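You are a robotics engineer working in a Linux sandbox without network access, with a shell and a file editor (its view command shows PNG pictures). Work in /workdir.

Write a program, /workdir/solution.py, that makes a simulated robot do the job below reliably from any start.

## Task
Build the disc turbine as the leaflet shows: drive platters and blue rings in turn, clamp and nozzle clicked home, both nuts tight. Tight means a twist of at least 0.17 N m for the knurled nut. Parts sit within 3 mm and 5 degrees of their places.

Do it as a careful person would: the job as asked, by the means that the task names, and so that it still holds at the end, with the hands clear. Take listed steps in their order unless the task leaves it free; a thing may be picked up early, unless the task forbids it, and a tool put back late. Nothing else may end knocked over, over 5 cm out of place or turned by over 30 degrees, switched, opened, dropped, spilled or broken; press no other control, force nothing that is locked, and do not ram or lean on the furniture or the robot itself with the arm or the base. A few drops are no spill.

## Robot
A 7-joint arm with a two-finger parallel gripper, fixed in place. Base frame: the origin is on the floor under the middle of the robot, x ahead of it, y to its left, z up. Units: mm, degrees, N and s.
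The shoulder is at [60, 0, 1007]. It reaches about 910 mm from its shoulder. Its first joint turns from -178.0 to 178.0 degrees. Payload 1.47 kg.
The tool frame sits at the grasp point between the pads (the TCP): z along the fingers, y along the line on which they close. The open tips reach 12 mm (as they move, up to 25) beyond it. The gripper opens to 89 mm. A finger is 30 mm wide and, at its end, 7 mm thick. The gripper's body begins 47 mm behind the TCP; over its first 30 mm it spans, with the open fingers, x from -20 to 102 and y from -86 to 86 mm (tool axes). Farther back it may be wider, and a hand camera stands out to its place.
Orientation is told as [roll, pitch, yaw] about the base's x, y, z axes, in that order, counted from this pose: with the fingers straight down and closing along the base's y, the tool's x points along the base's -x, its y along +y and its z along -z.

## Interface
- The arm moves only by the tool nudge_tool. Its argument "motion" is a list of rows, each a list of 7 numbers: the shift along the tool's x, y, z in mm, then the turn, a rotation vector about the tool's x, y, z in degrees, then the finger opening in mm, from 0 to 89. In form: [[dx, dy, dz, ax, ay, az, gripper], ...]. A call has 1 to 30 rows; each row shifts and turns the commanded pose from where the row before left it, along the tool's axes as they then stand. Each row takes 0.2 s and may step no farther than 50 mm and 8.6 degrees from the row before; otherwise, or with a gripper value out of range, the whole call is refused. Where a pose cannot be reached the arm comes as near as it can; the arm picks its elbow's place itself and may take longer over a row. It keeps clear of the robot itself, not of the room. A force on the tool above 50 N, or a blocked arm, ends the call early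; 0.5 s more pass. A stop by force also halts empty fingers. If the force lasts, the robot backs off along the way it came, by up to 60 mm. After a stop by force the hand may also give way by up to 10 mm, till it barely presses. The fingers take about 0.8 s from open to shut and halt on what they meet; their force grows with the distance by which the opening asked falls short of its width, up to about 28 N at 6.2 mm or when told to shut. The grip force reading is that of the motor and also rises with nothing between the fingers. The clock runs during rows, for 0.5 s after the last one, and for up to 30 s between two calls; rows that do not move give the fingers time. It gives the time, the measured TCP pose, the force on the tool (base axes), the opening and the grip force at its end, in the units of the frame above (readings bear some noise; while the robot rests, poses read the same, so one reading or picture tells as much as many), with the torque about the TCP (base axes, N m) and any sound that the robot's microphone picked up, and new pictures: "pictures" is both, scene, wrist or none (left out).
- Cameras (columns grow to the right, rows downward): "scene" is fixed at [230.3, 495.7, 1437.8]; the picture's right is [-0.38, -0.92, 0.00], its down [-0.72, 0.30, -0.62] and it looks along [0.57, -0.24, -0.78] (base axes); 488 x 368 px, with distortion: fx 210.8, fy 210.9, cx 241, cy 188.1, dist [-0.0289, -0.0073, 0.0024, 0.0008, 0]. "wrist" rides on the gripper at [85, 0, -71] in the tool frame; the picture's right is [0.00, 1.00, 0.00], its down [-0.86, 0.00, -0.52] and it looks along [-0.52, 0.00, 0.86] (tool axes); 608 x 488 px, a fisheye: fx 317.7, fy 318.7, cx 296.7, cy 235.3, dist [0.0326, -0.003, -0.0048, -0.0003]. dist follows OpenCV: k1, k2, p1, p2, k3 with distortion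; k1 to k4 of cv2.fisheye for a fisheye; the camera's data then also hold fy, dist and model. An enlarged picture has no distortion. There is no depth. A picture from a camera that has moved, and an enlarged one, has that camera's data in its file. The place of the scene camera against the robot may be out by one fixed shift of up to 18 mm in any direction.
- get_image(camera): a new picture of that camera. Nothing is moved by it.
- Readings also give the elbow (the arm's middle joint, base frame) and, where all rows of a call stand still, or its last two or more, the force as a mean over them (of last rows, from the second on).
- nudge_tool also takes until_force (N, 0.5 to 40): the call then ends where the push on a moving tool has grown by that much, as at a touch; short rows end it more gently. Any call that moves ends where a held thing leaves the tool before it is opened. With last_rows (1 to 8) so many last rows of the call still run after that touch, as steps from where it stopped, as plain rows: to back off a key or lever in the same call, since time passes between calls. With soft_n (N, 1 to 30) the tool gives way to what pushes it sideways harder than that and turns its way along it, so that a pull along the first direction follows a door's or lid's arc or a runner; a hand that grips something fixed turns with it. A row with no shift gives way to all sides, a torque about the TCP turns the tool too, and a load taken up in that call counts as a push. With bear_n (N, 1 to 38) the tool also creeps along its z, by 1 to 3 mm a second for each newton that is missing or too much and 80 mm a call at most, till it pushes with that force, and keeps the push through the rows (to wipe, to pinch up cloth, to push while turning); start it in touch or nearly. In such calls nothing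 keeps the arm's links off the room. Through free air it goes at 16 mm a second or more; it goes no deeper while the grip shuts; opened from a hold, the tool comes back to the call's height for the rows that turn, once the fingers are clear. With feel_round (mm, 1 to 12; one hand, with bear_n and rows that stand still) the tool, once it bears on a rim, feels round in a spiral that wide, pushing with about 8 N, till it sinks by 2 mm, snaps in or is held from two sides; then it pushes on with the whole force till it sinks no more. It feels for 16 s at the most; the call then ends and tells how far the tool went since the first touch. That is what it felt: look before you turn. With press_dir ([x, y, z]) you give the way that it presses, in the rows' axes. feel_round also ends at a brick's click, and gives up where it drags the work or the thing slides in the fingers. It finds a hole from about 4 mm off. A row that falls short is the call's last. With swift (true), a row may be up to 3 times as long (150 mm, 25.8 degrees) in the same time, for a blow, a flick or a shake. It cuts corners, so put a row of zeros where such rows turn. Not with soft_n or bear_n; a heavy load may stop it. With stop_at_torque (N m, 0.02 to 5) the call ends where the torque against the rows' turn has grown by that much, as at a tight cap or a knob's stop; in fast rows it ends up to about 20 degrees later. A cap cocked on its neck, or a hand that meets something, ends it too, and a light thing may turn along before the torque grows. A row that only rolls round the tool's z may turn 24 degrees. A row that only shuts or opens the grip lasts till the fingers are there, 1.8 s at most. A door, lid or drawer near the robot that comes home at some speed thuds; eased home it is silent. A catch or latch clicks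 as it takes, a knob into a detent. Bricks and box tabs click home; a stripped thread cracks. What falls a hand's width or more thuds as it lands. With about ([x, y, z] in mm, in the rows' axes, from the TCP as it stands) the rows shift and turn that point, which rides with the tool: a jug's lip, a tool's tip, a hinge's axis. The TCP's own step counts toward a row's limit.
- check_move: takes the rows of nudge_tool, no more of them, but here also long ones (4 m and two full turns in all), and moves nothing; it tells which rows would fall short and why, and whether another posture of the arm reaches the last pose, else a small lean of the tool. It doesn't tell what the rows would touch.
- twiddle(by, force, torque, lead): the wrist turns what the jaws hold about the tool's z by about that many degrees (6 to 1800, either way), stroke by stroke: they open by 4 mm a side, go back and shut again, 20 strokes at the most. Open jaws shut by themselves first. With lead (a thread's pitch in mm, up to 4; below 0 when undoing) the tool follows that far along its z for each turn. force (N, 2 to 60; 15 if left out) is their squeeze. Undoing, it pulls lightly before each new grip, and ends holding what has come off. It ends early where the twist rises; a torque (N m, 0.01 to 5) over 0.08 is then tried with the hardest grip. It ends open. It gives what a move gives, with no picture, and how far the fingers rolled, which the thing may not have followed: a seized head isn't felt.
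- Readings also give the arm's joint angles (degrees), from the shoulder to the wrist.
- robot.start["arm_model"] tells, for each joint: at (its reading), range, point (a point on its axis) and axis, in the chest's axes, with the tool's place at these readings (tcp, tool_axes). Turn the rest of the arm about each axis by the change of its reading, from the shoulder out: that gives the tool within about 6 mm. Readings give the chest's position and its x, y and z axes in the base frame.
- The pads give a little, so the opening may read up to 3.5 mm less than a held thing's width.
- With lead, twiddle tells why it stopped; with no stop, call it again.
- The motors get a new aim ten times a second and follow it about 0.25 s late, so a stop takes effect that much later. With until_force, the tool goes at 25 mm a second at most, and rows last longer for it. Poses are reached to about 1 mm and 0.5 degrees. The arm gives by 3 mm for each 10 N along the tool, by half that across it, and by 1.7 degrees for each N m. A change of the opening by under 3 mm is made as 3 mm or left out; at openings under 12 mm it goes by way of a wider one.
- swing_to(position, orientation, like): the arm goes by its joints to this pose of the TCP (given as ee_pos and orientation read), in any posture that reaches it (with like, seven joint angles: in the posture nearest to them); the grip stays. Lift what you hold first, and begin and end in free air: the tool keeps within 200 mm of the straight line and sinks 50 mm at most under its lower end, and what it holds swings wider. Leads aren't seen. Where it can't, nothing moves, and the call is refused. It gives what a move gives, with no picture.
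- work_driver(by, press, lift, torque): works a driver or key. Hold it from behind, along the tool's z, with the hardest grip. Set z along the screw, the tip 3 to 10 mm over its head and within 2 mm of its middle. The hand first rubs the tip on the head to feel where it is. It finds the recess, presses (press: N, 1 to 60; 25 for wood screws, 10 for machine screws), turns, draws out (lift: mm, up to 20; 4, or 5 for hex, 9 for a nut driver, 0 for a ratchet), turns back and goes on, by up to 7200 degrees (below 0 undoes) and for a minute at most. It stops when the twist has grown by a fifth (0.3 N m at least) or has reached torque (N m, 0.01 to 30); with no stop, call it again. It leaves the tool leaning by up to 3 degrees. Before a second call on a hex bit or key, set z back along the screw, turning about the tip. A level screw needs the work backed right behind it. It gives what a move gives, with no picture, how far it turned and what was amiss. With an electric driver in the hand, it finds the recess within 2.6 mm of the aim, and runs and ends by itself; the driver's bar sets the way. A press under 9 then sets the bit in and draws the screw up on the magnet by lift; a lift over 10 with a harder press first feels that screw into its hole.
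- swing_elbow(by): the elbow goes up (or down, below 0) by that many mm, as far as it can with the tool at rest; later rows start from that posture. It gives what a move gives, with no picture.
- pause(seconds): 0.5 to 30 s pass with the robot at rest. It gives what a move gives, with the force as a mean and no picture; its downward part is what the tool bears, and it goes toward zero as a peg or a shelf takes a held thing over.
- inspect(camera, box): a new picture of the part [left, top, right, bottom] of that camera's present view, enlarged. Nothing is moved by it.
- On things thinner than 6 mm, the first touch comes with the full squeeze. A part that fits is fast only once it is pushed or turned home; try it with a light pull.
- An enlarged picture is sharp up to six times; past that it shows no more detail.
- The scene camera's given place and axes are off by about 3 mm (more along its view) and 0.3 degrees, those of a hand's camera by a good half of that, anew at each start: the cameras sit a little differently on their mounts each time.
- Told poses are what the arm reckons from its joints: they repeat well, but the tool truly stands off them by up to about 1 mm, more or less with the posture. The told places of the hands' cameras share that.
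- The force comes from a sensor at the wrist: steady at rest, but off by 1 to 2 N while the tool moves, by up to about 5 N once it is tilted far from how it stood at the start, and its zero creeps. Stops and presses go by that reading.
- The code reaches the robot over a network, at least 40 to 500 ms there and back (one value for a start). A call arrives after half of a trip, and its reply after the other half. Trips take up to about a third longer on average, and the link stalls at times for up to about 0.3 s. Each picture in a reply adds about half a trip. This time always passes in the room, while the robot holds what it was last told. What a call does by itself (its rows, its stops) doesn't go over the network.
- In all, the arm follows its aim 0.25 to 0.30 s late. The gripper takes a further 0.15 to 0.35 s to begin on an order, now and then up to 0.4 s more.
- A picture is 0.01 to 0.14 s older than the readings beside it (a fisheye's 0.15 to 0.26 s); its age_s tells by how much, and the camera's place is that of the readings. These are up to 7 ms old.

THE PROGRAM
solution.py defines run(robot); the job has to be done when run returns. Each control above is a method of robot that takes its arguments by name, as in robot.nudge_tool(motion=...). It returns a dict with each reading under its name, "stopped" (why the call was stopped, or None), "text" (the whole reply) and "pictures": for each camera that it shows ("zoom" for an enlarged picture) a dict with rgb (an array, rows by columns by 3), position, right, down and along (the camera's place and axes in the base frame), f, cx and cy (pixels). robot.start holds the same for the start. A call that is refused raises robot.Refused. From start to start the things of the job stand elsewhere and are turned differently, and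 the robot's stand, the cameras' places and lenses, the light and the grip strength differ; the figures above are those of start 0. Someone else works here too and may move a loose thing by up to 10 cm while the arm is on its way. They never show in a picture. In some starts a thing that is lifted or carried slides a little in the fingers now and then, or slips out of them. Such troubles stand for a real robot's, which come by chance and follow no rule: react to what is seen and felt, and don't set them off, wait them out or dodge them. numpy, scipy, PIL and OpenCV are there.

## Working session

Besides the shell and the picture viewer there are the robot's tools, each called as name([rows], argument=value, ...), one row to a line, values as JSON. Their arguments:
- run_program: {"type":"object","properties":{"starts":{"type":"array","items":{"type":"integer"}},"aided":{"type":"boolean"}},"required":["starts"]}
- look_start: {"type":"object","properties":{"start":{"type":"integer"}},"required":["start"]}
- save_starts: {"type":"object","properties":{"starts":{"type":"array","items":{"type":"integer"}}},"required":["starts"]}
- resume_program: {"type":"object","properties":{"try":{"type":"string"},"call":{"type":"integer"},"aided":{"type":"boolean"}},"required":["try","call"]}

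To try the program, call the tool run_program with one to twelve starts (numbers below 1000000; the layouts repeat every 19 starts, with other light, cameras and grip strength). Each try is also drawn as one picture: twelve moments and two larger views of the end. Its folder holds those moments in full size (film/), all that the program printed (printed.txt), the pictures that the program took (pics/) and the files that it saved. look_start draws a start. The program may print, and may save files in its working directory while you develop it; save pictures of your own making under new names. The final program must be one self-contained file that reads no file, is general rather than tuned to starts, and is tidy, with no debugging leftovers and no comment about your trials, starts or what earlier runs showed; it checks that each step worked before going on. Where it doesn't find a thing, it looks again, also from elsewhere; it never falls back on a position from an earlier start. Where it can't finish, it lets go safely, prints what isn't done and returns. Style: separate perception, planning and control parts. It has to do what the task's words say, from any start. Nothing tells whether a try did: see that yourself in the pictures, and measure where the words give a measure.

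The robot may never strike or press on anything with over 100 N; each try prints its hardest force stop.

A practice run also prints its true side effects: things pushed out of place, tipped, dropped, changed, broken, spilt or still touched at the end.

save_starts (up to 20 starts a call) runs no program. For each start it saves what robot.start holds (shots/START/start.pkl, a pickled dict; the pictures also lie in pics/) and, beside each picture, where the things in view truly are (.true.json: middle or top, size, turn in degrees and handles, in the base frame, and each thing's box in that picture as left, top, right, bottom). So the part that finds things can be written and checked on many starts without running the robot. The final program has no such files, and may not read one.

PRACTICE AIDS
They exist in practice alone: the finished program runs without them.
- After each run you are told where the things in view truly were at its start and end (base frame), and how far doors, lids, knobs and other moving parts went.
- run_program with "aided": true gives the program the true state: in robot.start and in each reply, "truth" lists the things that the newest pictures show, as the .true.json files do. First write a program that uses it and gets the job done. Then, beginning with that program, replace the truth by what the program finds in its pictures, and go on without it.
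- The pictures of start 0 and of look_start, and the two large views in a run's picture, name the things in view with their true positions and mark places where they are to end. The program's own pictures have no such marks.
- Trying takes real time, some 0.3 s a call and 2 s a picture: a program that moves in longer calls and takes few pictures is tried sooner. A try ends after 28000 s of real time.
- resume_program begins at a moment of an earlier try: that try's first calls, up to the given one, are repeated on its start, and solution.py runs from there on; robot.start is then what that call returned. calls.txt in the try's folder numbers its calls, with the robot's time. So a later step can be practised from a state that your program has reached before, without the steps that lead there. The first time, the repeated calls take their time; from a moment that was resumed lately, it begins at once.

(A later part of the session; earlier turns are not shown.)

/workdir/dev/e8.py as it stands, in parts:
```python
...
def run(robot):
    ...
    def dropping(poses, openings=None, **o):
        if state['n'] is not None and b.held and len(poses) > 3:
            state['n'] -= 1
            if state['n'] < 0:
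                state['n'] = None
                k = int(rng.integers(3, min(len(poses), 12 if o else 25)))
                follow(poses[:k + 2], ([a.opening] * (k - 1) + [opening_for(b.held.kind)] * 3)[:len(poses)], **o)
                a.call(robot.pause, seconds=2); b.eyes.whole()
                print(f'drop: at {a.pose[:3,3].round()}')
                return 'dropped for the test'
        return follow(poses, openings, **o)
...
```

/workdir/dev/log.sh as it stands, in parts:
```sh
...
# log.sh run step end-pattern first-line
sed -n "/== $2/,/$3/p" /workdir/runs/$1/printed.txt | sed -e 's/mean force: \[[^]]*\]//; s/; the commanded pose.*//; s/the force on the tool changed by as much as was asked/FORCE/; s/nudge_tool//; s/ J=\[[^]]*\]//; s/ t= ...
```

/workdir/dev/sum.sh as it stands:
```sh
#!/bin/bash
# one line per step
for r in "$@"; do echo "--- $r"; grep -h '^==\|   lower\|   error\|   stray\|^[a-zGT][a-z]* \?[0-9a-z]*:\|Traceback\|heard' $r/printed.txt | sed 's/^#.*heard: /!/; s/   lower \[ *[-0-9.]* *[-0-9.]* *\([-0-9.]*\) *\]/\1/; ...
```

run_program(starts=[114,115,119,120,121,122,123,43,45,46,47,49], aided=true)

```text
start 114: the program ran to its end; ended at 951 s after 358 calls; force stops 0; side effects: none; picture: runs/017_start114/film.png
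truly, at the start (base frame, mm): turbine base middle [422.0, 277.0, 779.0], turned 137.0 degrees; rotor hub middle [302.0, 236.0, 759.0], turned 17.0 degrees; drive platter middle [211.0, 396.0, 762.0], turned -42.0 degrees; spacer ring middle [472.0, 88.0, 760.0], turned -43.0 degrees; drive platter middle [308.0, 366.0, 762.0], turned -42.0 degrees; spacer ring middle [511.0, 131.0, 760.0], turned -43.0 degrees; drive platter middle [269.0, 459.0, 762.0], turned -42.0 degrees; spacer ring middle [550.0, 173.0, 760.0], turned -43.0 degrees; drive platter middle [366.0, 429.0, 762.0], turned -42.0 degrees; spacer ring middle [590.0, 216.0, 760.0], turned -43.0 degrees; drive platter middle [327.0, 523.0, 762.0], turned -42.0 degrees; turbine casing middle [564.0, 10.0, 762.0], turned 130.0 degrees; turbine cover middle [693.0, 190.0, 751.0], turned -138.0 degrees; platter clamp middle [160.0, 325.0, 745.0], turned 163.0 degrees; air nozzle middle [613.0, 315.0, 756.0], turned 18.0 degrees; knurled nut middle [415.0, 157.0, 750.0], turned 125.0 degrees
truly, at the end (base frame, mm): turbine base middle [422.0, 277.0, 779.0], turned 138.0 degrees; drive platter middle [422.0, 277.0, 764.0], turned -135.0 degrees; drive platter middle [422.0, 277.0, 769.0], turned -34.0 degrees; drive platter middle [423.0, 277.0, 775.0], turned -45.0 degrees; drive platter middle [423.0, 277.0, 780.0], turned -65.0 degrees; drive platter middle [423.0, 277.0, 786.0], turned -65.0 degrees; turbine casing middle [428.0, 283.0, 777.0], turned 137.0 degrees; turbine cover middle [422.0, 277.0, 811.0], turned -42.0 degrees; platter clamp middle [422.0, 277.0, 793.0], turned 131.0 degrees; air nozzle middle [456.0, 314.0, 807.0], turned 78.0 degrees; knurled nut middle [460.0, 242.0, 816.0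], turned 128.0 degrees; knurled nut middle [384.0, 312.0, 816.0], turned -63.0 degrees; platter holder middle [303.0, 428.0, 753.0], turned -42.0 degrees; ring holder middle [546.0, 169.0, 751.0], turned -43.0 degrees; leaflet middle [670.0, 505.0, 873.0], turned -41.0 degrees; red rag middle [80.0, 590.0, 761.0], its own corners [[-7.0, 615.0, 744.0], [34.0, 539.0, 741.0], [163.0, 600.0, 741.0], [10.0, 626.0, 741.0]], 23% lying open
, -18.8] F=[-1.0, 0.1, 0.3] T=[-0.02, -0.14, 0.01] w=34.7 g=0.1 J=[22, 3, 22, 129, -1, 48, -116] mean force: [-1.01, 0.09, 0.31]
#357 r2 inspect
     fit nut score 0.75 at [382.99 312.85 806.87] yaw 137.5 tilt 0.5 change [-1.03 -0.24 -6.26  0.1   0.52  0.  ]
   error [-1.13 -0.22  0.74] 0.5
The turbine is built.
#358 r2 nudge_tool {'motion': 5} t=951.0 p=[383.6, 312.8, 940.2] o=[-0.1, 0.2, -18.8] F=[-0.7, 0.1, 0.4] T=[-0.01, -0.09, 0.01] w=34.7 g=0.1 J=[22, -2, 22, 124, 1, 58, -118] 
                                                                                                                                                                                                                                                                                                                                                                                                                                                                                                                                                                                                                                                                                                                                                                                                                                                                                                                                                                                                                                                                                                                                                                                                                                                                                                                                                                                                                                                                                                                                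                                                                                                                                                                                                                                                                                                                                                                                                                                                                                                                                       real 4017 calls 359

start 115: the simulator could not run this start; take another

start 119: the program ran to its end; ended at 1104 s after 362 calls; force stops 0; side effects: none; picture: runs/017_start119/film.png
truly, at the start (base frame, mm): turbine base middle [467.0, 249.0, 779.0], turned -45.0 degrees; rotor hub middle [413.0, 137.0, 759.0], turned 133.0 degrees; drive platter middle [216.0, 338.0, 762.0], turned -47.0 degrees; spacer ring middle [499.0, 49.0, 760.0], turned -45.0 degrees; drive platter middle [310.0, 300.0, 762.0], turned -47.0 degrees; spacer ring middle [540.0, 90.0, 760.0], turned -45.0 degrees; drive platter middle [279.0, 397.0, 762.0], turned -47.0 degrees; spacer ring middle [581.0, 131.0, 760.0], turned -45.0 degrees; drive platter middle [373.0, 358.0, 762.0], turned -47.0 degrees; spacer ring middle [622.0, 172.0, 760.0], turned -45.0 degrees; drive platter middle [342.0, 455.0, 762.0], turned -47.0 degrees; turbine casing middle [607.0, 27.0, 762.0], turned 47.0 degrees; turbine cover middle [802.0, 177.0, 751.0], turned 77.0 degrees; platter clamp middle [555.0, -75.0, 745.0], turned -45.0 degrees; air nozzle middle [564.0, 368.0, 756.0], turned 81.0 degrees; knurled nut middle [407.0, 565.0, 750.0], turned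 -46.0 degrees
truly, at the end (base frame, mm): turbine base middle [467.0, 249.0, 779.0], turned -45.0 degrees; drive platter middle [467.0, 250.0, 764.0], turned -153.0 degrees; drive platter middle [467.0, 250.0, 769.0], turned -43.0 degrees; drive platter middle [468.0, 250.0, 775.0], turned -43.0 degrees; drive platter middle [467.0, 250.0, 780.0], turned -31.0 degrees; drive platter middle [467.0, 250.0, 786.0], turned -72.0 degrees; turbine casing middle [474.0, 256.0, 777.0], turned 135.0 degrees; turbine cover middle [468.0, 249.0, 811.0], turned 135.0 degrees; air nozzle middle [503.0, 285.0, 807.0], turned 75.0 degrees; knurled nut middle [430.0, 286.0, 816.0], turned -93.0 degrees; knurled nut middle [504.0, 213.0, 816.0], turned 55.0 degrees; platter holder middle [310.0, 363.0, 753.0], turned -47.0 degrees; ring holder middle [576.0, 127.0, 751.0], turned -45.0 degrees; leaflet middle [684.0, 514.0, 873.0], turned -51.0 degrees
] w=34.8 g=0.0 J=[10, 7, 28, 125, -4, 49, -89] mean force: [-0.5, 0.51, -0.78]
#361 r3 inspect
       truth knurled nut [430, 286, 816, 0] y-93.0
     fit nut score 0.79 at [429.21 286.72 806.62] yaw 134.9 tilt 0.7 change [-0.88  0.27 -6.02  0.59  0.45  0.  ]
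   error [-0.96  0.37  0.99] 0.7
The turbine is built.
#362 r2 nudge_tool {'motion': 5} t=1104.2 p=[429.3, 287.0, 940.3] o=[0.1, 0.2, -50.2] F=[-0.5, 0.3, -0.7] T=[-0.03, -0.05, 0.01] w=34.8 g=0.0 J=[10, 1, 28, 120, 0, 59, -92] 
                                                                                                                                                                                                                                                                                                                                                                                                                                                                                                                                                                                                                                                                                                                                                                                                                                                                                                                                                                                                                                                                                                                                                                                                                                                                                                                                                                                                                                                                                                                                                                                                                                                                                                                                                                                                                                                                                                                                                                                                                                                                       real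 4242 calls 363

start 120: the program ran to its end; ended at 977 s after 353 calls; force stops 0; side effects: none; picture: runs/017_start120/film.png
truly, at the start (base frame, mm): turbine base middle [408.0, 395.0, 779.0], turned -50.0 degrees; rotor hub middle [358.0, 297.0, 759.0], turned 142.0 degrees; drive platter middle [132.0, 477.0, 762.0], turned -45.0 degrees; spacer ring middle [361.0, 121.0, 760.0], turned -47.0 degrees; drive platter middle [227.0, 442.0, 762.0], turned -45.0 degrees; spacer ring middle [403.0, 161.0, 760.0], turned -47.0 degrees; drive platter middle [193.0, 537.0, 762.0], turned -45.0 degrees; spacer ring middle [445.0, 201.0, 760.0], turned -47.0 degrees; drive platter middle [288.0, 502.0, 762.0], turned -45.0 degrees; spacer ring middle [487.0, 241.0, 760.0], turned -47.0 degrees; drive platter middle [254.0, 598.0, 762.0], turned -45.0 degrees; turbine casing middle [500.0, 109.0, 762.0], turned -138.0 degrees; turbine cover middle [659.0, 244.0, 751.0], turned -19.0 degrees; platter clamp middle [484.0, 460.0, 745.0], turned 19.0 degrees; air nozzle middle [431.0, 544.0, 756.0], turned 8.0 degrees; knurled nut middle [419.0, 692.0, 750.0], turned -76.0 degrees
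truly, at the end (base frame, mm): turbine base middle [408.0, 395.0, 779.0], turned -50.0 degrees; drive platter middle [408.0, 395.0, 769.0], turned -90.0 degrees; drive platter middle [408.0, 395.0, 764.0], turned -66.0 degrees; drive platter middle [408.0, 395.0, 780.0], turned -75.0 degrees; drive platter middle [408.0, 395.0, 775.0], turned -55.0 degrees; drive platter middle [407.0, 394.0, 786.0], turned -75.0 degrees; turbine casing middle [400.0, 388.0, 777.0], turned -50.0 degrees; turbine cover middle [408.0, 395.0, 811.0], turned -50.0 degrees; platter clamp middle [408.0, 395.0, 793.0], turned 19.0 degrees; air nozzle middle [368.0, 361.0, 807.0], turned -50.0 degrees; knurled nut middle [375.0, 435.0, 816.0], turned -127.0 degrees; knurled nut middle [441.0, 355.0, 816.0], turned 130.0 degrees; platter holder middle [225.0, 505.0, 753.0], turned -45.0 degrees; leaflet middle [631.0, 547.0, 873.0], turned -44.0 degrees; ring holder middle [441.0, 197.0, 751.0], turned -47.0 degrees
=35.0 g=0.1 J=[18, 23, 41, 108, -18, 56, -88] mean force: [0.22, 0.22, -0.16]
#352 r2 inspect
       truth knurled nut [375, 435, 816, 0] y-127.0
     fit nut score 0.72 at [374.3  435.21 806.84] yaw 129.7 tilt 0.8 change [-1.35  0.35 -5.9   0.66  0.44  0.  ]
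   error [-1.43  0.47  1.1 ] 0.8
The turbine is built.
#353 r1 nudge_tool {'motion': 5} t=976.6 p=[374.6, 434.8, 939.8] o=[-0.2, -0.2, -25.0] F=[0.2, 0.5, 0.0] T=[-0.08, 0.01, 0.0] w=35.0 g=0.1 J=[16, 19, 43, 103, -14, 64, -91] 
                                                                                                                                                                                                                                                                                                                                                                                                                                                                                                                                                                                                                                                                                                                                                                                                                                                                                                                                                                                                                                                                                                                                                                                                                                                                                                                                                                                                                                                                                                                                                                                                                                                                                                                                                                                                                                                                                                                                                                                                                                                                       real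 3883 calls 354

start 121: the program ran to its end; ended at 1023 s after 382 calls; force stops 0; side effects: none; picture: runs/017_start121/film.png
truly, at the start (base frame, mm): turbine base middle [465.0, 347.0, 779.0], turned -26.0 degrees; rotor hub middle [350.0, 591.0, 759.0], turned 170.0 degrees; drive platter middle [164.0, 392.0, 762.0], turned -41.0 degrees; spacer ring middle [428.0, 119.0, 760.0], turned -45.0 degrees; drive platter middle [261.0, 364.0, 762.0], turned -41.0 degrees; spacer ring middle [469.0, 161.0, 760.0], turned -45.0 degrees; drive platter middle [220.0, 457.0, 762.0], turned -41.0 degrees; spacer ring middle [510.0, 202.0, 760.0], turned -45.0 degrees; drive platter middle [318.0, 428.0, 762.0], turned -41.0 degrees; spacer ring middle [551.0, 243.0, 760.0], turned -45.0 degrees; drive platter middle [277.0, 521.0, 762.0], turned -41.0 degrees; turbine casing middle [513.0, 25.0, 762.0], turned -52.0 degrees; turbine cover middle [631.0, 141.0, 751.0], turned 136.0 degrees; platter clamp middle [386.0, 204.0, 745.0], turned -165.0 degrees; air nozzle middle [586.0, 81.0, 756.0], turned 122.0 degrees; knurled nut middle [273.0, 260.0, 750.0], turned 53.0 degrees
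truly, at the end (base frame, mm): turbine base middle [464.0, 347.0, 779.0], turned -27.0 degrees; drive platter middle [464.0, 347.0, 764.0], turned -78.0 degrees; drive platter middle [464.0, 347.0, 769.0], turned -18.0 degrees; drive platter middle [465.0, 347.0, 775.0], turned -78.0 degrees; drive platter middle [465.0, 347.0, 780.0], turned -59.0 degrees; drive platter middle [465.0, 347.0, 786.0], turned -69.0 degrees; turbine casing middle [459.0, 338.0, 777.0], turned -27.0 degrees; turbine cover middle [465.0, 347.0, 811.0], turned 153.0 degrees; air nozzle middle [441.0, 301.0, 807.0], turned 153.0 degrees; knurled nut middle [511.0, 323.0, 816.0], turned 21.0 degrees; knurled nut middle [418.0, 370.0, 816.0], turned 32.0 degrees; platter holder middle [255.0, 426.0, 753.0], turned -41.0 degrees; ring holder middle [506.0, 197.0, 751.0], turned -45.0 degrees; leaflet middle [626.0, 531.0, 873.0], turned -44.0 degrees
-17.6] F=[0.3, -0.7, -0.4] T=[0.1, 0.04, -0.03] w=35.3 g=0.1 J=[8, 17, 41, 115, -16, 52, -105] mean force: [0.43, -0.65, -0.36]
#381 r3 inspect
     fit nut score 0.71 at [416.24 370.3  806.24] yaw 153.3 tilt 0.8 change [-0.74  0.7  -6.    0.53  0.57  0.  ]
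   error [-0.85  0.79  1.  ] 0.8
The turbine is built.
#382 r2 nudge_tool {'motion': 5} t=1023.2 p=[416.0, 369.1, 940.3] o=[0.3, -1.3, -17.6] F=[0.7, -0.5, -0.4] T=[0.07, 0.1, -0.03] w=35.3 g=0.0 J=[7, 12, 43, 111, -10, 60, -109] 
                                                                                                                                                                                                                                                                                                                                                                                                                                                                                                                                                                                                                                                                                                                                                                                                                                                                                                                                                                                                                                                                                                                                                                                                                                                                                                                                                                                                                                                                                                                                                                                                                                                                                                                                                                                                                                                                                                                                                                                                                                                                       real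 4277 calls 383

start 122: the simulator could not run this start; take another

start 123: the program ran to its end; ended at 1082 s after 373 calls; force stops 0; side effects: none; picture: runs/017_start123/film.png
truly, at the start (base frame, mm): turbine base middle [346.0, 337.0, 779.0], turned 148.0 degrees; rotor hub middle [406.0, 522.0, 759.0], turned 43.0 degrees; drive platter middle [105.0, 445.0, 762.0], turned -47.0 degrees; spacer ring middle [392.0, 153.0, 760.0], turned -45.0 degrees; drive platter middle [199.0, 407.0, 762.0], turned -47.0 degrees; spacer ring middle [433.0, 194.0, 760.0], turned -45.0 degrees; drive platter middle [168.0, 504.0, 762.0], turned -47.0 degrees; spacer ring middle [474.0, 234.0, 760.0], turned -45.0 degrees; drive platter middle [262.0, 466.0, 762.0], turned -47.0 degrees; spacer ring middle [515.0, 275.0, 760.0], turned -45.0 degrees; drive platter middle [231.0, 562.0, 762.0], turned -47.0 degrees; turbine casing middle [509.0, 81.0, 762.0], turned 77.0 degrees; turbine cover middle [703.0, 286.0, 751.0], turned 111.0 degrees; platter clamp middle [316.0, 178.0, 745.0], turned 117.0 degrees; air nozzle middle [437.0, 443.0, 756.0], turned 44.0 degrees; knurled nut middle [513.0, 375.0, 750.0], turned 65.0 degrees
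truly, at the end (base frame, mm): turbine base middle [346.0, 336.0, 779.0], turned 147.0 degrees; drive platter middle [347.0, 337.0, 769.0], turned -139.0 degrees; drive platter middle [347.0, 337.0, 764.0], turned -129.0 degrees; drive platter middle [347.0, 336.0, 780.0], turned -110.0 degrees; drive platter middle [347.0, 337.0, 775.0], turned -70.0 degrees; drive platter middle [347.0, 336.0, 786.0], turned -69.0 degrees; turbine casing middle [351.0, 344.0, 777.0], turned 147.0 degrees; turbine cover middle [346.0, 337.0, 811.0], turned 147.0 degrees; air nozzle middle [373.0, 379.0, 807.0], turned 28.0 degrees; knurled nut middle [303.0, 364.0, 816.0], turned 59.0 degrees; knurled nut middle [390.0, 308.0, 816.0], turned 92.0 degrees; platter holder middle [199.0, 470.0, 753.0], turned -47.0 degrees; ring holder middle [470.0, 230.0, 751.0], turned -45.0 degrees; leaflet middle [592.0, 623.0, 873.0], turned -40.0 degrees
3] w=35.1 g=0.0 J=[14, 1, 42, 132, 0, 48, -103] mean force: [0.17, -0.1, -1.15]
#372 r3 inspect
       truth knurled nut [303, 364, 816, 0] y59.0
     fit nut score 0.74 at [300.79 365.3  806.41] yaw 147.5 tilt 0.7 change [-0.96  0.55 -6.12  0.45  0.5  -0.  ]
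   error [-1.05  0.63  0.88] 0.7
The turbine is built.
#373 r2 nudge_tool {'motion': 5} t=1082.3 p=[299.9, 365.4, 939.8] o=[0.0, 0.1, -19.5] F=[0.1, -0.3, -0.9] T=[0.04, 0.0, -0.03] w=35.1 g=0.0 J=[14, -6, 41, 126, 5, 58, -108] 
                                                                                                                                                                                                                                                                                                                                                                                                                                                                                                                                                                                                                                                                                                                                                                                                                                                                                                                                                                                                                                                                                                                                                                                                                                                                                                                                                                                                                                                                                                                                                                                                                                                                                                                                                                                                                                                                                                                                                                                                                                                                       real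 4323 calls 374

start 43: the program ran to its end; ended at 1219 s after 319 calls; force stops 0; side effects: none; picture: runs/017_start43/film.png
truly, at the start (base frame, mm): turbine base middle [467.0, 249.0, 779.0], turned -45.0 degrees; rotor hub middle [413.0, 137.0, 759.0], turned 133.0 degrees; drive platter middle [216.0, 338.0, 762.0], turned -47.0 degrees; spacer ring middle [499.0, 49.0, 760.0], turned -45.0 degrees; drive platter middle [310.0, 300.0, 762.0], turned -47.0 degrees; spacer ring middle [540.0, 90.0, 760.0], turned -45.0 degrees; drive platter middle [279.0, 397.0, 762.0], turned -47.0 degrees; spacer ring middle [581.0, 131.0, 760.0], turned -45.0 degrees; drive platter middle [373.0, 358.0, 762.0], turned -47.0 degrees; spacer ring middle [622.0, 172.0, 760.0], turned -45.0 degrees; drive platter middle [342.0, 455.0, 762.0], turned -47.0 degrees; turbine casing middle [607.0, 27.0, 762.0], turned 47.0 degrees; turbine cover middle [802.0, 177.0, 751.0], turned 77.0 degrees; platter clamp middle [555.0, -75.0, 745.0], turned -45.0 degrees; air nozzle middle [564.0, 368.0, 756.0], turned 81.0 degrees; knurled nut middle [407.0, 565.0, 750.0], turned -46.0 degrees
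truly, at the end (base frame, mm): turbine base middle [467.0, 249.0, 779.0], turned -45.0 degrees; rotor hub middle [413.0, 137.0, 759.0], turned 133.0 degrees; drive platter middle [216.0, 338.0, 762.0], turned -47.0 degrees; spacer ring middle [498.0, 49.0, 760.0], turned -45.0 degrees; drive platter middle [310.0, 300.0, 762.0], turned -47.0 degrees; spacer ring middle [539.0, 90.0, 760.0], turned -45.0 degrees; drive platter middle [279.0, 397.0, 762.0], turned -47.0 degrees; spacer ring middle [580.0, 131.0, 760.0], turned -45.0 degrees; drive platter middle [373.0, 358.0, 762.0], turned -47.0 degrees; spacer ring middle [621.0, 172.0, 760.0], turned -45.0 degrees; drive platter middle [342.0, 455.0, 762.0], turned -47.0 degrees; turbine casing middle [473.0, 256.0, 777.0], turned 135.0 degrees; turbine cover middle [467.0, 249.0, 811.0], turned 135.0 degrees; platter clamp middle [555.0, -75.0, 745.0], turned -45.0 degrees; air nozzle middle [538.0, 295.0, 747.0], turned -6.0 degrees; knurled nut middle [430.0, 286.0, 822.0], turned 151.0 degrees
F=[-0.5, -0.2, 0.2] T=[0.02, -0.08, 0.01] w=35.3 g=0.0 J=[40, 9, -2, 127, 0, 44, 120] mean force: [-0.23, -0.16, -0.59]
#318 r2 nudge_tool {'motion': 6} t=1218.7 p=[430.0, 287.2, 880.7] o=[-0.2, -0.1, 97.8] F=[-0.4, -0.7, -0.1] T=[0.09, -0.06, 0.0] w=35.3 g=0.0 J=[40, 6, -2, 125, 0, 49, 120] mean force: [-0.39, -0.52, 0.22]
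#319 r2 inspect
     fit nut score 0.71 at [429.92 284.67 812.71] yaw 134.7 tilt 1.3 change [-0.3  -1.28  0.07 -1.24  0.24 -0.  ]
   error [-0.35 -1.51  7.08] 1.3
                                                                                                                                                                                                                                                                                                                                                                                                                                                                                                                                                                                                                                                                                                                                                                                                                                                                                                                                                                                                                                                                                                                                                                                                                                                                                                                                                                                                                                                                                                                                                                                                                                                                                                                                                                                                                                                                                                                                                                                                                                                                       real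 3789 calls 320

start 45: the program ran to its end; ended at 2579 s after 765 calls; force stops 0; side effects: none; picture: runs/017_start45/film.png
truly, at the start (base frame, mm): turbine base middle [465.0, 347.0, 779.0], turned -26.0 degrees; rotor hub middle [350.0, 591.0, 759.0], turned 170.0 degrees; drive platter middle [164.0, 392.0, 762.0], turned -41.0 degrees; spacer ring middle [428.0, 119.0, 760.0], turned -45.0 degrees; drive platter middle [261.0, 364.0, 762.0], turned -41.0 degrees; spacer ring middle [469.0, 161.0, 760.0], turned -45.0 degrees; drive platter middle [220.0, 457.0, 762.0], turned -41.0 degrees; spacer ring middle [510.0, 202.0, 760.0], turned -45.0 degrees; drive platter middle [318.0, 428.0, 762.0], turned -41.0 degrees; spacer ring middle [551.0, 243.0, 760.0], turned -45.0 degrees; drive platter middle [277.0, 521.0, 762.0], turned -41.0 degrees; turbine casing middle [513.0, 25.0, 762.0], turned -52.0 degrees; turbine cover middle [631.0, 141.0, 751.0], turned 136.0 degrees; platter clamp middle [386.0, 204.0, 745.0], turned -165.0 degrees; air nozzle middle [586.0, 81.0, 756.0], turned 122.0 degrees; knurled nut middle [273.0, 260.0, 750.0], turned 53.0 degrees
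truly, at the end (base frame, mm): turbine base middle [465.0, 347.0, 779.0], turned -26.0 degrees; rotor hub middle [350.0, 591.0, 759.0], turned 170.0 degrees; drive platter middle [164.0, 392.0, 762.0], turned -41.0 degrees; spacer ring middle [429.0, 120.0, 760.0], turned -45.0 degrees; drive platter middle [261.0, 364.0, 762.0], turned -41.0 degrees; spacer ring middle [470.0, 160.0, 760.0], turned -51.0 degrees; drive platter middle [220.0, 457.0, 762.0], turned -41.0 degrees; spacer ring middle [512.0, 204.0, 760.0], turned -30.0 degrees; drive platter middle [318.0, 428.0, 762.0], turned -41.0 degrees; spacer ring middle [554.0, 243.0, 760.0], turned -44.0 degrees; drive platter middle [277.0, 521.0, 762.0], turned -41.0 degrees; turbine casing middle [461.0, 339.0, 777.0], turned -26.0 degrees; turbine cover middle [465.0, 348.0, 811.0], turned 154.0 degrees; platter clamp middle [386.0, 204.0, 745.0], turned -165.0 degrees; air nozzle middle [480.0, 267.0, 747.0], turned -108.0 degrees; knurled nut middle [511.0, 323.0, 816.0], turned -166.0 degrees
nge [-0.19  1.12 -8.84  0.79  0.32  0.  ]
nut 2: it is not on its seat
#764 r2 nudge_tool {'motion': 5} t=2577.5 p=[423.7, 371.6, 879.4] o=[0.3, -0.1, 110.9] F=[-0.3, 0.1, 0.8] T=[0.01, -0.06, 0.01] w=88.8 g=0.0 J=[62, 16, -18, 113, 6, 52, 110] mean force: [-0.24, 0.22, 0.62]
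defeat: the nut 2 could not be fitted
#765 r2 nudge_tool {'motion': 5} t=2579.3 p=[423.6, 371.0, 940.4] o=[0.2, -0.2, 110.9] F=[-0.2, 0.1, 0.5] T=[0.01, -0.03, 0.0] w=88.8 g=0.1 J=[62, 11, -18, 108, 4, 61, 112] 
                                                                                                                                                                                                                                                                                                                                                                                                                                                                                                                                                                                                                                                                                                                                                                                                                                                                                                                                                                                                                                                                                                                                                                                                                                                                                                                                                                                                                                                                                                                                                                                                                                                                                                                                                                                                                                                                                                                                                                                                                                                                       real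 5605 calls 766

start 46: the program ran to its end; ended at 556 s after 232 calls; force stops 0; side effects: none; picture: runs/017_start46/film.png
truly, at the start (base frame, mm): turbine base middle [531.0, -138.0, 779.0], turned -83.0 degrees; rotor hub middle [276.0, -117.0, 759.0], turned -56.0 degrees; drive platter middle [366.0, 110.0, 762.0], turned -85.0 degrees; spacer ring middle [360.0, -272.0, 760.0], turned -90.0 degrees; drive platter middle [417.0, 22.0, 762.0], turned -85.0 degrees; spacer ring middle [418.0, -272.0, 760.0], turned -90.0 degrees; drive platter middle [451.0, 118.0, 762.0], turned -85.0 degrees; spacer ring middle [476.0, -273.0, 760.0], turned -90.0 degrees; drive platter middle [502.0, 30.0, 762.0], turned -85.0 degrees; spacer ring middle [534.0, -273.0, 760.0], turned -90.0 degrees; drive platter middle [537.0, 126.0, 762.0], turned -85.0 degrees; turbine casing middle [425.0, -379.0, 762.0], turned 172.0 degrees; turbine cover middle [589.0, -405.0, 751.0], turned -31.0 degrees; platter clamp middle [323.0, -209.0, 745.0], turned 71.0 degrees; air nozzle middle [385.0, -76.0, 756.0], turned 38.0 degrees; knurled nut middle [341.0, -110.0, 750.0], turned -133.0 degrees
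truly, at the end (base frame, mm): turbine base middle [531.0, -138.0, 779.0], turned -83.0 degrees; rotor hub middle [531.0, -138.0, 778.0], turned -24.0 degrees; drive platter middle [531.0, -138.0, 764.0], turned -128.0 degrees; drive platter middle [531.0, -138.0, 770.0], turned -128.0 degrees; spacer ring middle [531.0, -138.0, 772.0], turned -61.0 degrees; drive platter middle [451.0, 118.0, 762.0], turned -85.0 degrees; spacer ring middle [476.0, -273.0, 760.0], turned -90.0 degrees; drive platter middle [502.0, 30.0, 762.0], turned -85.0 degrees; spacer ring middle [534.0, -273.0, 760.0], turned -90.0 degrees; drive platter middle [537.0, 126.0, 762.0], turned -85.0 degrees; turbine casing middle [425.0, -379.0, 762.0], turned 172.0 degrees; turbine cover middle [589.0, -405.0, 751.0], turned -31.0 degrees; platter clamp middle [531.0, -138.0, 793.0], turned 55.0 degrees; air nozzle middle [385.0, -76.0, 756.0], turned 38.0 degrees; knurled nut middle [341.0, -110.0, 750.0], turned -133.0 degrees; knurled nut middle [625.0, 8.0, 750.0], turned 48.0 degrees
0.7] o=[-0.9, -0.2, 58.4] F=[-0.1, -0.3, -0.3] T=[0.04, 0.0, -0.01] w=16.1 g=0.1 J=[-14, 9, -3, 121, 0, 49, 105] 
#231 r3 nudge_tool {'motion': 1} t=555.3 p=[530.8, -137.9, 880.4] o=[-0.9, -0.2, 58.5] F=[-0.1, -0.3, -0.3] T=[0.04, 0.0, -0.01] w=44.9 g=0.0 J=[-14, 9, -3, 121, 0, 49, 105] mean force: [-0.06, -0.28, -0.31]
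#232 r2 inspect
     fit clamp score 0.92 at [ 530.97 -138.19  787.9 ] yaw 96.8 tilt 0.2 change [-0.17 -0.1  -6.44  0.16  0.01 -0.  ]
   error [-0.17 -0.09  0.56] 0.2
                                                                                                                                                                                                                                                                                                                                                                                                                                                                                                                                                                                                                                                                                                                                                                                                                                                                                                                                                                                                                                                                                                                                                                                                                                                                                                                                                                                                                                                                                                                                                                                                                                                                                                                                                                                                                                                                                                                                                                                                                                                                       real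 2623 calls 233

start 47: the program ran to its end; ended at 1420 s after 386 calls; force stops 0; side effects: none; picture: runs/017_start47/film.png
truly, at the start (base frame, mm): turbine base middle [346.0, 337.0, 779.0], turned 148.0 degrees; rotor hub middle [406.0, 522.0, 759.0], turned 43.0 degrees; drive platter middle [105.0, 445.0, 762.0], turned -47.0 degrees; spacer ring middle [392.0, 153.0, 760.0], turned -45.0 degrees; drive platter middle [199.0, 407.0, 762.0], turned -47.0 degrees; spacer ring middle [433.0, 194.0, 760.0], turned -45.0 degrees; drive platter middle [168.0, 504.0, 762.0], turned -47.0 degrees; spacer ring middle [474.0, 234.0, 760.0], turned -45.0 degrees; drive platter middle [262.0, 466.0, 762.0], turned -47.0 degrees; spacer ring middle [515.0, 275.0, 760.0], turned -45.0 degrees; drive platter middle [231.0, 562.0, 762.0], turned -47.0 degrees; turbine casing middle [509.0, 81.0, 762.0], turned 77.0 degrees; turbine cover middle [703.0, 286.0, 751.0], turned 111.0 degrees; platter clamp middle [316.0, 178.0, 745.0], turned 117.0 degrees; air nozzle middle [437.0, 443.0, 756.0], turned 44.0 degrees; knurled nut middle [513.0, 375.0, 750.0], turned 65.0 degrees
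truly, at the end (base frame, mm): turbine base middle [346.0, 336.0, 779.0], turned 148.0 degrees; rotor hub middle [406.0, 522.0, 759.0], turned 43.0 degrees; drive platter middle [105.0, 445.0, 762.0], turned -47.0 degrees; spacer ring middle [392.0, 153.0, 760.0], turned -45.0 degrees; drive platter middle [199.0, 407.0, 762.0], turned -47.0 degrees; spacer ring middle [433.0, 194.0, 760.0], turned -45.0 degrees; drive platter middle [168.0, 504.0, 762.0], turned -47.0 degrees; spacer ring middle [474.0, 234.0, 760.0], turned -45.0 degrees; drive platter middle [262.0, 466.0, 762.0], turned -47.0 degrees; spacer ring middle [515.0, 275.0, 760.0], turned -45.0 degrees; drive platter middle [231.0, 562.0, 762.0], turned -47.0 degrees; turbine casing middle [341.0, 329.0, 777.0], turned -33.0 degrees; turbine cover middle [347.0, 336.0, 811.0], turned 147.0 degrees; platter clamp middle [316.0, 178.0, 745.0], turned 117.0 degrees; air nozzle middle [322.0, 325.0, 763.0], turned 30.0 degrees; knurled nut middle [302.0, 364.0, 822.0], turned 51.0 degrees
5.3 g=0.0 J=[8, 6, 49, 134, -8, 41, -109] mean force: [-0.4, 0.99, 0.09]
#385 r1 nudge_tool {'motion': 6} t=1419.6 p=[301.7, 364.2, 880.1] o=[0.3, -1.4, -7.9] F=[0.4, 1.4, -0.3] T=[-0.2, 0.05, -0.02] w=35.3 g=0.1 J=[7, 0, 50, 132, -2, 47, -114] mean force: [0.53, 1.2, -0.29]
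#386 r2 inspect
       truth knurled nut [302, 364, 822, 0] y51.0
     fit nut score 0.74 at [300.59 364.32 813.09] yaw 147.4 tilt 1.5 change [-1.64 -0.05  0.45  0.13  1.49 -0.  ]
   error [-1.92 -0.03  7.45] 1.5
                                                                                                                                                                                                                                                                                                                                                                                                                                                                                                                                                                                                                                                                                                                                                                                                                                                                                                                                                                                                                                                                                                                                                                                                                                                                                                                                                                                                                                                                                                                                                                                                                                                                                                                                                                                                                                                                                                                                                                                                                                                                       real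 4022 calls 387

start 49: the program ran to its end; ended at 1902 s after 484 calls; force stops 0; side effects: none; picture: runs/017_start49/film.png
truly, at the start (base frame, mm): turbine base middle [506.0, 239.0, 779.0], turned -50.0 degrees; rotor hub middle [190.0, 287.0, 759.0], turned -56.0 degrees; drive platter middle [237.0, 364.0, 762.0], turned -49.0 degrees; spacer ring middle [499.0, 49.0, 760.0], turned -45.0 degrees; drive platter middle [330.0, 324.0, 762.0], turned -49.0 degrees; spacer ring middle [540.0, 90.0, 760.0], turned -45.0 degrees; drive platter middle [302.0, 421.0, 762.0], turned -49.0 degrees; spacer ring middle [581.0, 131.0, 760.0], turned -45.0 degrees; drive platter middle [395.0, 381.0, 762.0], turned -49.0 degrees; spacer ring middle [622.0, 172.0, 760.0], turned -45.0 degrees; drive platter middle [366.0, 478.0, 762.0], turned -49.0 degrees; turbine casing middle [558.0, -67.0, 762.0], turned 100.0 degrees; turbine cover middle [747.0, 136.0, 751.0], turned 161.0 degrees; platter clamp middle [641.0, 6.0, 745.0], turned 49.0 degrees; air nozzle middle [391.0, 211.0, 756.0], turned 93.0 degrees; knurled nut middle [657.0, 296.0, 750.0], turned 113.0 degrees
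truly, at the end (base frame, mm): turbine base middle [505.0, 239.0, 779.0], turned -50.0 degrees; rotor hub middle [190.0, 287.0, 759.0], turned -56.0 degrees; drive platter middle [237.0, 364.0, 762.0], turned -49.0 degrees; spacer ring middle [499.0, 49.0, 760.0], turned -45.0 degrees; drive platter middle [330.0, 324.0, 762.0], turned -49.0 degrees; spacer ring middle [540.0, 90.0, 760.0], turned -45.0 degrees; drive platter middle [302.0, 421.0, 762.0], turned -49.0 degrees; spacer ring middle [581.0, 131.0, 760.0], turned -45.0 degrees; drive platter middle [395.0, 381.0, 762.0], turned -49.0 degrees; drive platter middle [366.0, 478.0, 762.0], turned -49.0 degrees; turbine casing middle [513.0, 245.0, 777.0], turned 130.0 degrees; turbine cover middle [505.0, 240.0, 811.0], turned 130.0 degrees; platter clamp middle [641.0, 6.0, 745.0], turned 49.0 degrees; air nozzle middle [526.0, 326.0, 747.0], turned 162.0 degrees; knurled nut middle [471.0, 279.0, 816.0], turned 91.0 degrees; knurled nut middle [538.0, 199.0, 822.0], turned -39.0 degrees
.2 g=0.1 J=[8, 12, 27, 119, -7, 50, -86] mean force: [0.38, -0.41, -1.31]
#483 r2 nudge_tool {'motion': 5} t=1899.7 p=[471.0, 275.4, 879.7] o=[0.3, 0.1, -55.0] F=[0.4, -0.4, -1.5] T=[0.05, 0.05, 0.0] w=35.2 g=0.0 J=[8, 12, 27, 119, -7, 50, -86] mean force: [0.48, -0.46, -1.48]
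defeat: the nut 2 could not be fitted
#484 r2 nudge_tool {'motion': 5} t=1901.8 p=[470.8, 274.7, 939.9] o=[-0.2, 0.2, -55.1] F=[0.3, -0.1, -1.2] T=[0.0, 0.04, -0.01] w=35.2 g=0.1 J=[7, 7, 28, 114, -4, 60, -88] 
                                                                                                                                                                                                                                                                                                                                                                                                                                                                                                                                                                                                                                                                                                                                                                                                                                                                                                                                                                                                                                                                                                                                                                                                                                                                                                                                                                                                                                                                                                                                                                                                                                                                                                                                                                                                                                                                                                                                                                                                                                                                       real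 5072 calls 485
```

```bash
cd /workdir; ls runs/017_start115 runs/017_start122 2>&1 | head -20; for r in 114 119 120 121 123; do echo "- $r: $(grep -h '^[a-zGT][a-z]* \?[0-9a-z]*:' runs/017_start$r/printed.txt | cut -c1-80 | tr '\n' '|') $(grep -o 'heard: [a-z]*' runs/017_start$r/printed.txt | tr '\n' ' ')"; done; W=1100 dev/sum.sh runs/017_start4{3,7,9} | sed 's/stray [a-z]* near \[[^]]*\] score//g; s/ [0-9]*s / /g; s/\.[0-9][0-9]* / /g; s/dropped for the test//g'
```

```text
runs/017_start115:
pics
printed.txt
solution.py

runs/017_start122:
pics
printed.txt
solution.py
- 114: nut 2: stopped in row 10: the held thing left the tool; the commanded pose is no|nut 2: stopped in row 9: the held thing left the tool; the commanded pose is now| heard: snap heard: snap 
- 119: nut 2: stopped in row 3: the held thing left the tool; the commanded pose is now| heard: snap heard: snap 
- 120: nut 1: stopped in row 3: the held thing left the tool; the commanded pose is now|nut 2: stopped in row 3: the held thing left the tool; the commanded pose is now| heard: snap heard: snap 
- 121: casing: stopped in row 9: the held thing left the tool; the commanded pose is no| heard: snap heard: snap 
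- 123: nut 1: stopped in row 4: the held thing left the tool; the commanded pose is now|nut 1: stopped in row 12: the held thing left the tool; the commanded pose is no|nut 2: stopped in row 3: the held thing left the tool; the commanded pose is now| heard: snap heard: snap 
--- runs/017_start43

 casing 42. -0 drop: at [471. 245. 879.] casing:    0 mid [479 233 777.13] tilt 0 42. -0 -0 E [-0 0 -0.62] 0 
 nozzle 31 0 !thud drop: at [508. 293. 880.] nozzle:    0 mid [538 296 745.43] tilt 106   0 mid [537 302 752.09] tilt 141   0 mid [525 294 762.48] tilt 87   0 mid [538 297 746.35] tilt 110   0 mid [ 732 -141 771.39] tilt 0   0 mid [ 63 -345 809.12] tilt 150   0 mid [871 -11 750.64] tilt 138   0 mid [538. 298. 760.39] tilt 0   0 mid [866 -9 771.39] tilt 0   0 mid [179 739 751.47] tilt 42   0 mid [175 726 762.07] tilt 41   0 mid [ 663 -480 825
 cover 18 -0 drop: at [695. 216. 879.] cover:    0 mid [729 204 750.03] tilt 0 24 0 -0 E [ 0 -0 -0.36] 0 
 nut 1 21 0 drop: at [503. 213. 880.] nut 1:  E [ 0 -2 7.56] 1 0 E [-1 0 7.56] 1 
 nut 2 22 1 drop: at [431. 294. 881.] nut 2:    0 mid [417 301 785.87] tilt 61   0 mid [429 340 755.56] tilt 68 25 -0 5 E [-2 0 7.33] 1 -0 E [-0 -1 7.08] 1 

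--- runs/017_start47

 casing 42 0 drop: at [500. 83. 880.] casing:    0 mid [498 84 762.29] tilt 0 42 -0 -0 E [-0 0 -0.59] 0 
 nozzle 31 0 drop: at [319. 295. 881.] nozzle:  nozzle: it is not on its seat   0 mid [318 294 806 ] tilt 0   0 mid [322 327 759.94] tilt 116   0 mid [297 283 829.67] tilt 110   0 mid [328 277 764.18] tilt 98   0 mid [322 327 760.23] tilt 163   0 mid [761 98 771.39] tilt 0   0 mid [ 617 -292 807.57] tilt 119   0 mid [ 873 -162 749.79] tilt 100   0 mid [216 713 802.87] tilt 106   0 mid [ 80 825 769 ] tilt 125   0 mid [211 730 796.69] tilt 108  
 cover 22 -1 !thud drop: at [443. 347. 879.] cover:    0 mid [452 357 760.26] tilt 15 27 -0 0 E [ 0 -0 -0.27] 0 
 nut 1 21 nut 1: it is no longer where it was seen   0 mid [212 221 751.35] tilt 93   0 mid [303 236 751.22] tilt 90 28 -0 drop: at [322. 235. 795.] nut 1:    0 mid [302 233 751.56] tilt 90 25 -0 0   0 mid [577 260 750.52] tilt 0 21 0 14 12 12 14 6 E [ 1 -1 8. ] 1 
 nut 2 20 -0 !thud drop: at [514. 374. 879.] nut 2:    0 mid [513 375 750 ] tilt 0 21 -0 12 12 12 12 11 14 6 E [-1 -0 7.45] 1 

--- runs/017_start49

 casing 41 -0 drop: at [549. -68. 842.] casing:    0 mid [547 -67 762.28] tilt 0 41 -1 -0 E [ 0 -0 -0.48] 0 
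 nozzle 31 -0 drop: at [548. 271. 840.] nozzle:  !thud nozzle: it is not on its seat   0 mid [572 236 820.02] tilt 129   0 mid [515 322 762 ] tilt 136   0 mid [541 291 811.29] tilt 18   0 mid [487 343 830.07] tilt 125   0 mid [526 303 773.81] tilt 163   0 mid [575 231 827.96] tilt 123   0 mid [866 -5 771.99] tilt 0   0 mid [ 734 -143 771.99] tilt 0   0 mid [518 320 751.45] tilt 134   0 mid [ 736 -142 771.99] tilt 0   0 mid [186 747 754.79] tilt 43  stray nozzle near [184. 738. 785.]
 cover 22 -1. drop: at [747. 136. 840.] cover:    0 mid [746 135 750.66] tilt 0 22 -1. -0 E [ 0 0 -0.65] 0 
 nut 1 20 -0 nut 1: stopped in row 8: the held thing left the tool   0 mid [456 136. 750.42] tilt 0 20 -0. drop: at [456. 136. 874.] nut 1:    0 mid [458 136. 750.54] tilt 0 20 0 11 11 9 5 E [ 0 -2 7.29] 1 
 nut 2 20 0 drop: at [473. 280. 854.] nut 2:  E [ 0 -1 6.93] 1 -0 torque: 0 torque: 0 nut 2: it did not come tight E [-1 0 0 ] 1 -0 torque: 0 torque: 0 nut 2: it did not come tight E [-1 0 0.81] 0 -0 torque: 0 torque: 0 nut 2: it did not come tight E [-1 0 0.53] 0 0 torque: 0 torque: 0 nut 2: it did not come tight E [-1 0 0.44] 0 -0 torque: 0 torque: 0 nut 2: it did not come tight E [-1 0 0.35] 0 0 torque: 0 torque: 0 nut 2: it did not come tight E [-1 0 0 ] 0 -0 torque: 0 torque: 0 nut 2: it did not come tight defeat: the nut 2 could not be fitted 
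```

```bash
cd /workdir; for r in 115 122; do wc runs/017_start$r/printed.txt; tail -4 runs/017_start$r/printed.txt | cut -c1-150;  ls runs/017_start$r/pics | tail -1; done; for r in 114 119 120 121 123; do echo "- $r"; grep -h -B1 "^#.*left the tool" runs/017_start$r/printed.txt | sed -e 's/mean force: \[[^]]*\]//; s/; the commanded pose.*//; s/nudge_tool//; s/ J=\[[^]]*\]//; s/ [oT]=\[[^]]*\]//g; s/the held thing//' | grep -v '^--' | cut -c1-150; done
```

```text
  263  4886 29983 runs/017_start115/printed.txt
     fit base score 0.67 at [585.36 366.59 739.66] yaw 48.8 tilt 0.0 change [-0.22 -0.06 -0.18 -0.01  0.01  0.17]
#151 r48 nudge_tool {'motion': 30, 'until_force': 6.0} t=391.0 p=[586.1, 366.4, 796.1] o=[-1.0, 0.4, 98.9] F=[0.0, 0.3, 2.1] T=[0.0, 0.02, 0.01] w=63.
#152 r50 nudge_tool {'motion': 6, 'until_force': 6.0} t=394.0 p=[586.1, 366.3, 796.1] o=[-1.0, 0.4, 98.9] F=[-0.2, 0.0, 1.4] T=[0.0, 0.06, 0.01] w=63.
   lower [ 0.6 -0.3  0.2]
181_zoom.png
  257  4822 29556 runs/017_start122/printed.txt
#147 r33 nudge_tool {'motion': 11} t=382.0 p=[529.8, -138.9, 880.2] o=[0.3, 0.0, 48.6] F=[-0.4, 0.1, -0.6] T=[0.0, -0.06, 0.01] w=64.1 g=21.6 J=[-1, 1
#148 r9 inspect
     fit platter score 0.76 at [ 530.06 -138.35  864.05] yaw 7.0 tilt 1.0 change [-0.03  0.07 -0.08 -0.75  0.07  0.07]
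#149 r27 inspect
181_zoom.png
- 114
#329 r14  {'motion': 16} t=874.3 p=[384.7, 312.6, 841.9] F=[-0.7, -2.1, 0.3] w=23.0 g=4.4 
#330 r29  {'motion': 12, 'stop_at_torque': 0.07} t=878.9 p=[384.2, 312.3, 841.6] F=[-1.2, -1.4, 0.2] w=22.6 g=2.9 stopped in row 10:  left the tool
#341 r11  {'motion': 16} t=910.0 p=[384.3, 312.6, 841.7] F=[-0.8, 1.1, 0.2] w=23.0 g=3.4 
#342 r16  {'motion': 12, 'stop_at_torque': 0.07} t=912.8 p=[384.5, 312.3, 841.8] F=[0.1, 0.3, 0.0] w=22.6 g=2.4 stopped in row 9:  left the tool
- 119
#338 r13  {'motion': 16} t=1014.9 p=[430.9, 286.1, 844.9] F=[-0.4, 2.7, -0.5] w=23.3 g=2.9 
#339 r8  {'motion': 12, 'stop_at_torque': 0.07} t=1016.5 p=[430.5, 285.6, 844.9] F=[0.0, 2.4, -0.8] w=22.8 g=2.7 stopped in row 3:  left the tool
- 120
#281 r16  {'motion': 16} t=739.5 p=[443.2, 355.2, 842.9] F=[1.4, 2.6, -0.2] w=23.2 g=4.3 
#282 r15  {'motion': 12, 'stop_at_torque': 0.07} t=741.5 p=[442.3, 353.9, 842.3] F=[-0.5, 0.6, -0.2] w=22.8 g=2.6 stopped in row 3:  left the tool
#333 r13  {'motion': 16} t=916.0 p=[374.9, 434.7, 843.3] F=[0.7, -1.2, 0.1] w=23.2 g=3.9 
#334 r8  {'motion': 12, 'stop_at_torque': 0.07} t=917.4 p=[374.7, 434.7, 842.9] F=[0.4, -2.5, -0.1] w=22.4 g=3.1 stopped in row 3:  left the tool
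- 121
#214 r3  {'motion': 1} t=488.1 p=[520.3, 32.0, 777.1] F=[0.5, -0.2, 1.7] w=79.9 g=27.2 
#215 r4  {'motion': 10} t=490.7 p=[520.0, 31.6, 869.2] F=[-0.2, -0.3, -0.2] w=44.8 g=2.2 stopped in row 9:  left the tool
- 123
#272 r16  {'motion': 16} t=725.1 p=[389.1, 308.4, 845.4] F=[-0.1, 0.1, -1.1] w=23.3 g=3.4 
#273 r12  {'motion': 12, 'stop_at_torque': 0.07} t=727.0 p=[390.0, 309.8, 845.5] F=[1.3, 2.6, -1.6] w=22.9 g=2.2 stopped in row 4:  left the tool
#282 r11  {'motion': 5} t=749.5 p=[389.5, 308.8, 846.4] F=[-0.1, -2.5, -0.8] w=23.3 g=4.5 
#283 r22  {'motion': 12, 'stop_at_torque': 0.07} t=753.2 p=[390.0, 309.7, 846.4] F=[0.9, -0.1, -1.2] w=22.9 g=3.0 stopped in row 12:  left the tool
#347 r12  {'motion': 16} t=989.1 p=[302.8, 365.2, 842.1] F=[1.0, -2.1, -0.7] w=23.3 g=2.4 
#348 r8  {'motion': 12, 'stop_at_torque': 0.07} t=990.7 p=[301.7, 364.8, 842.0] F=[0.6, -0.2, -1.3] w=22.9 g=1.7 stopped in row 3:  left the tool
```

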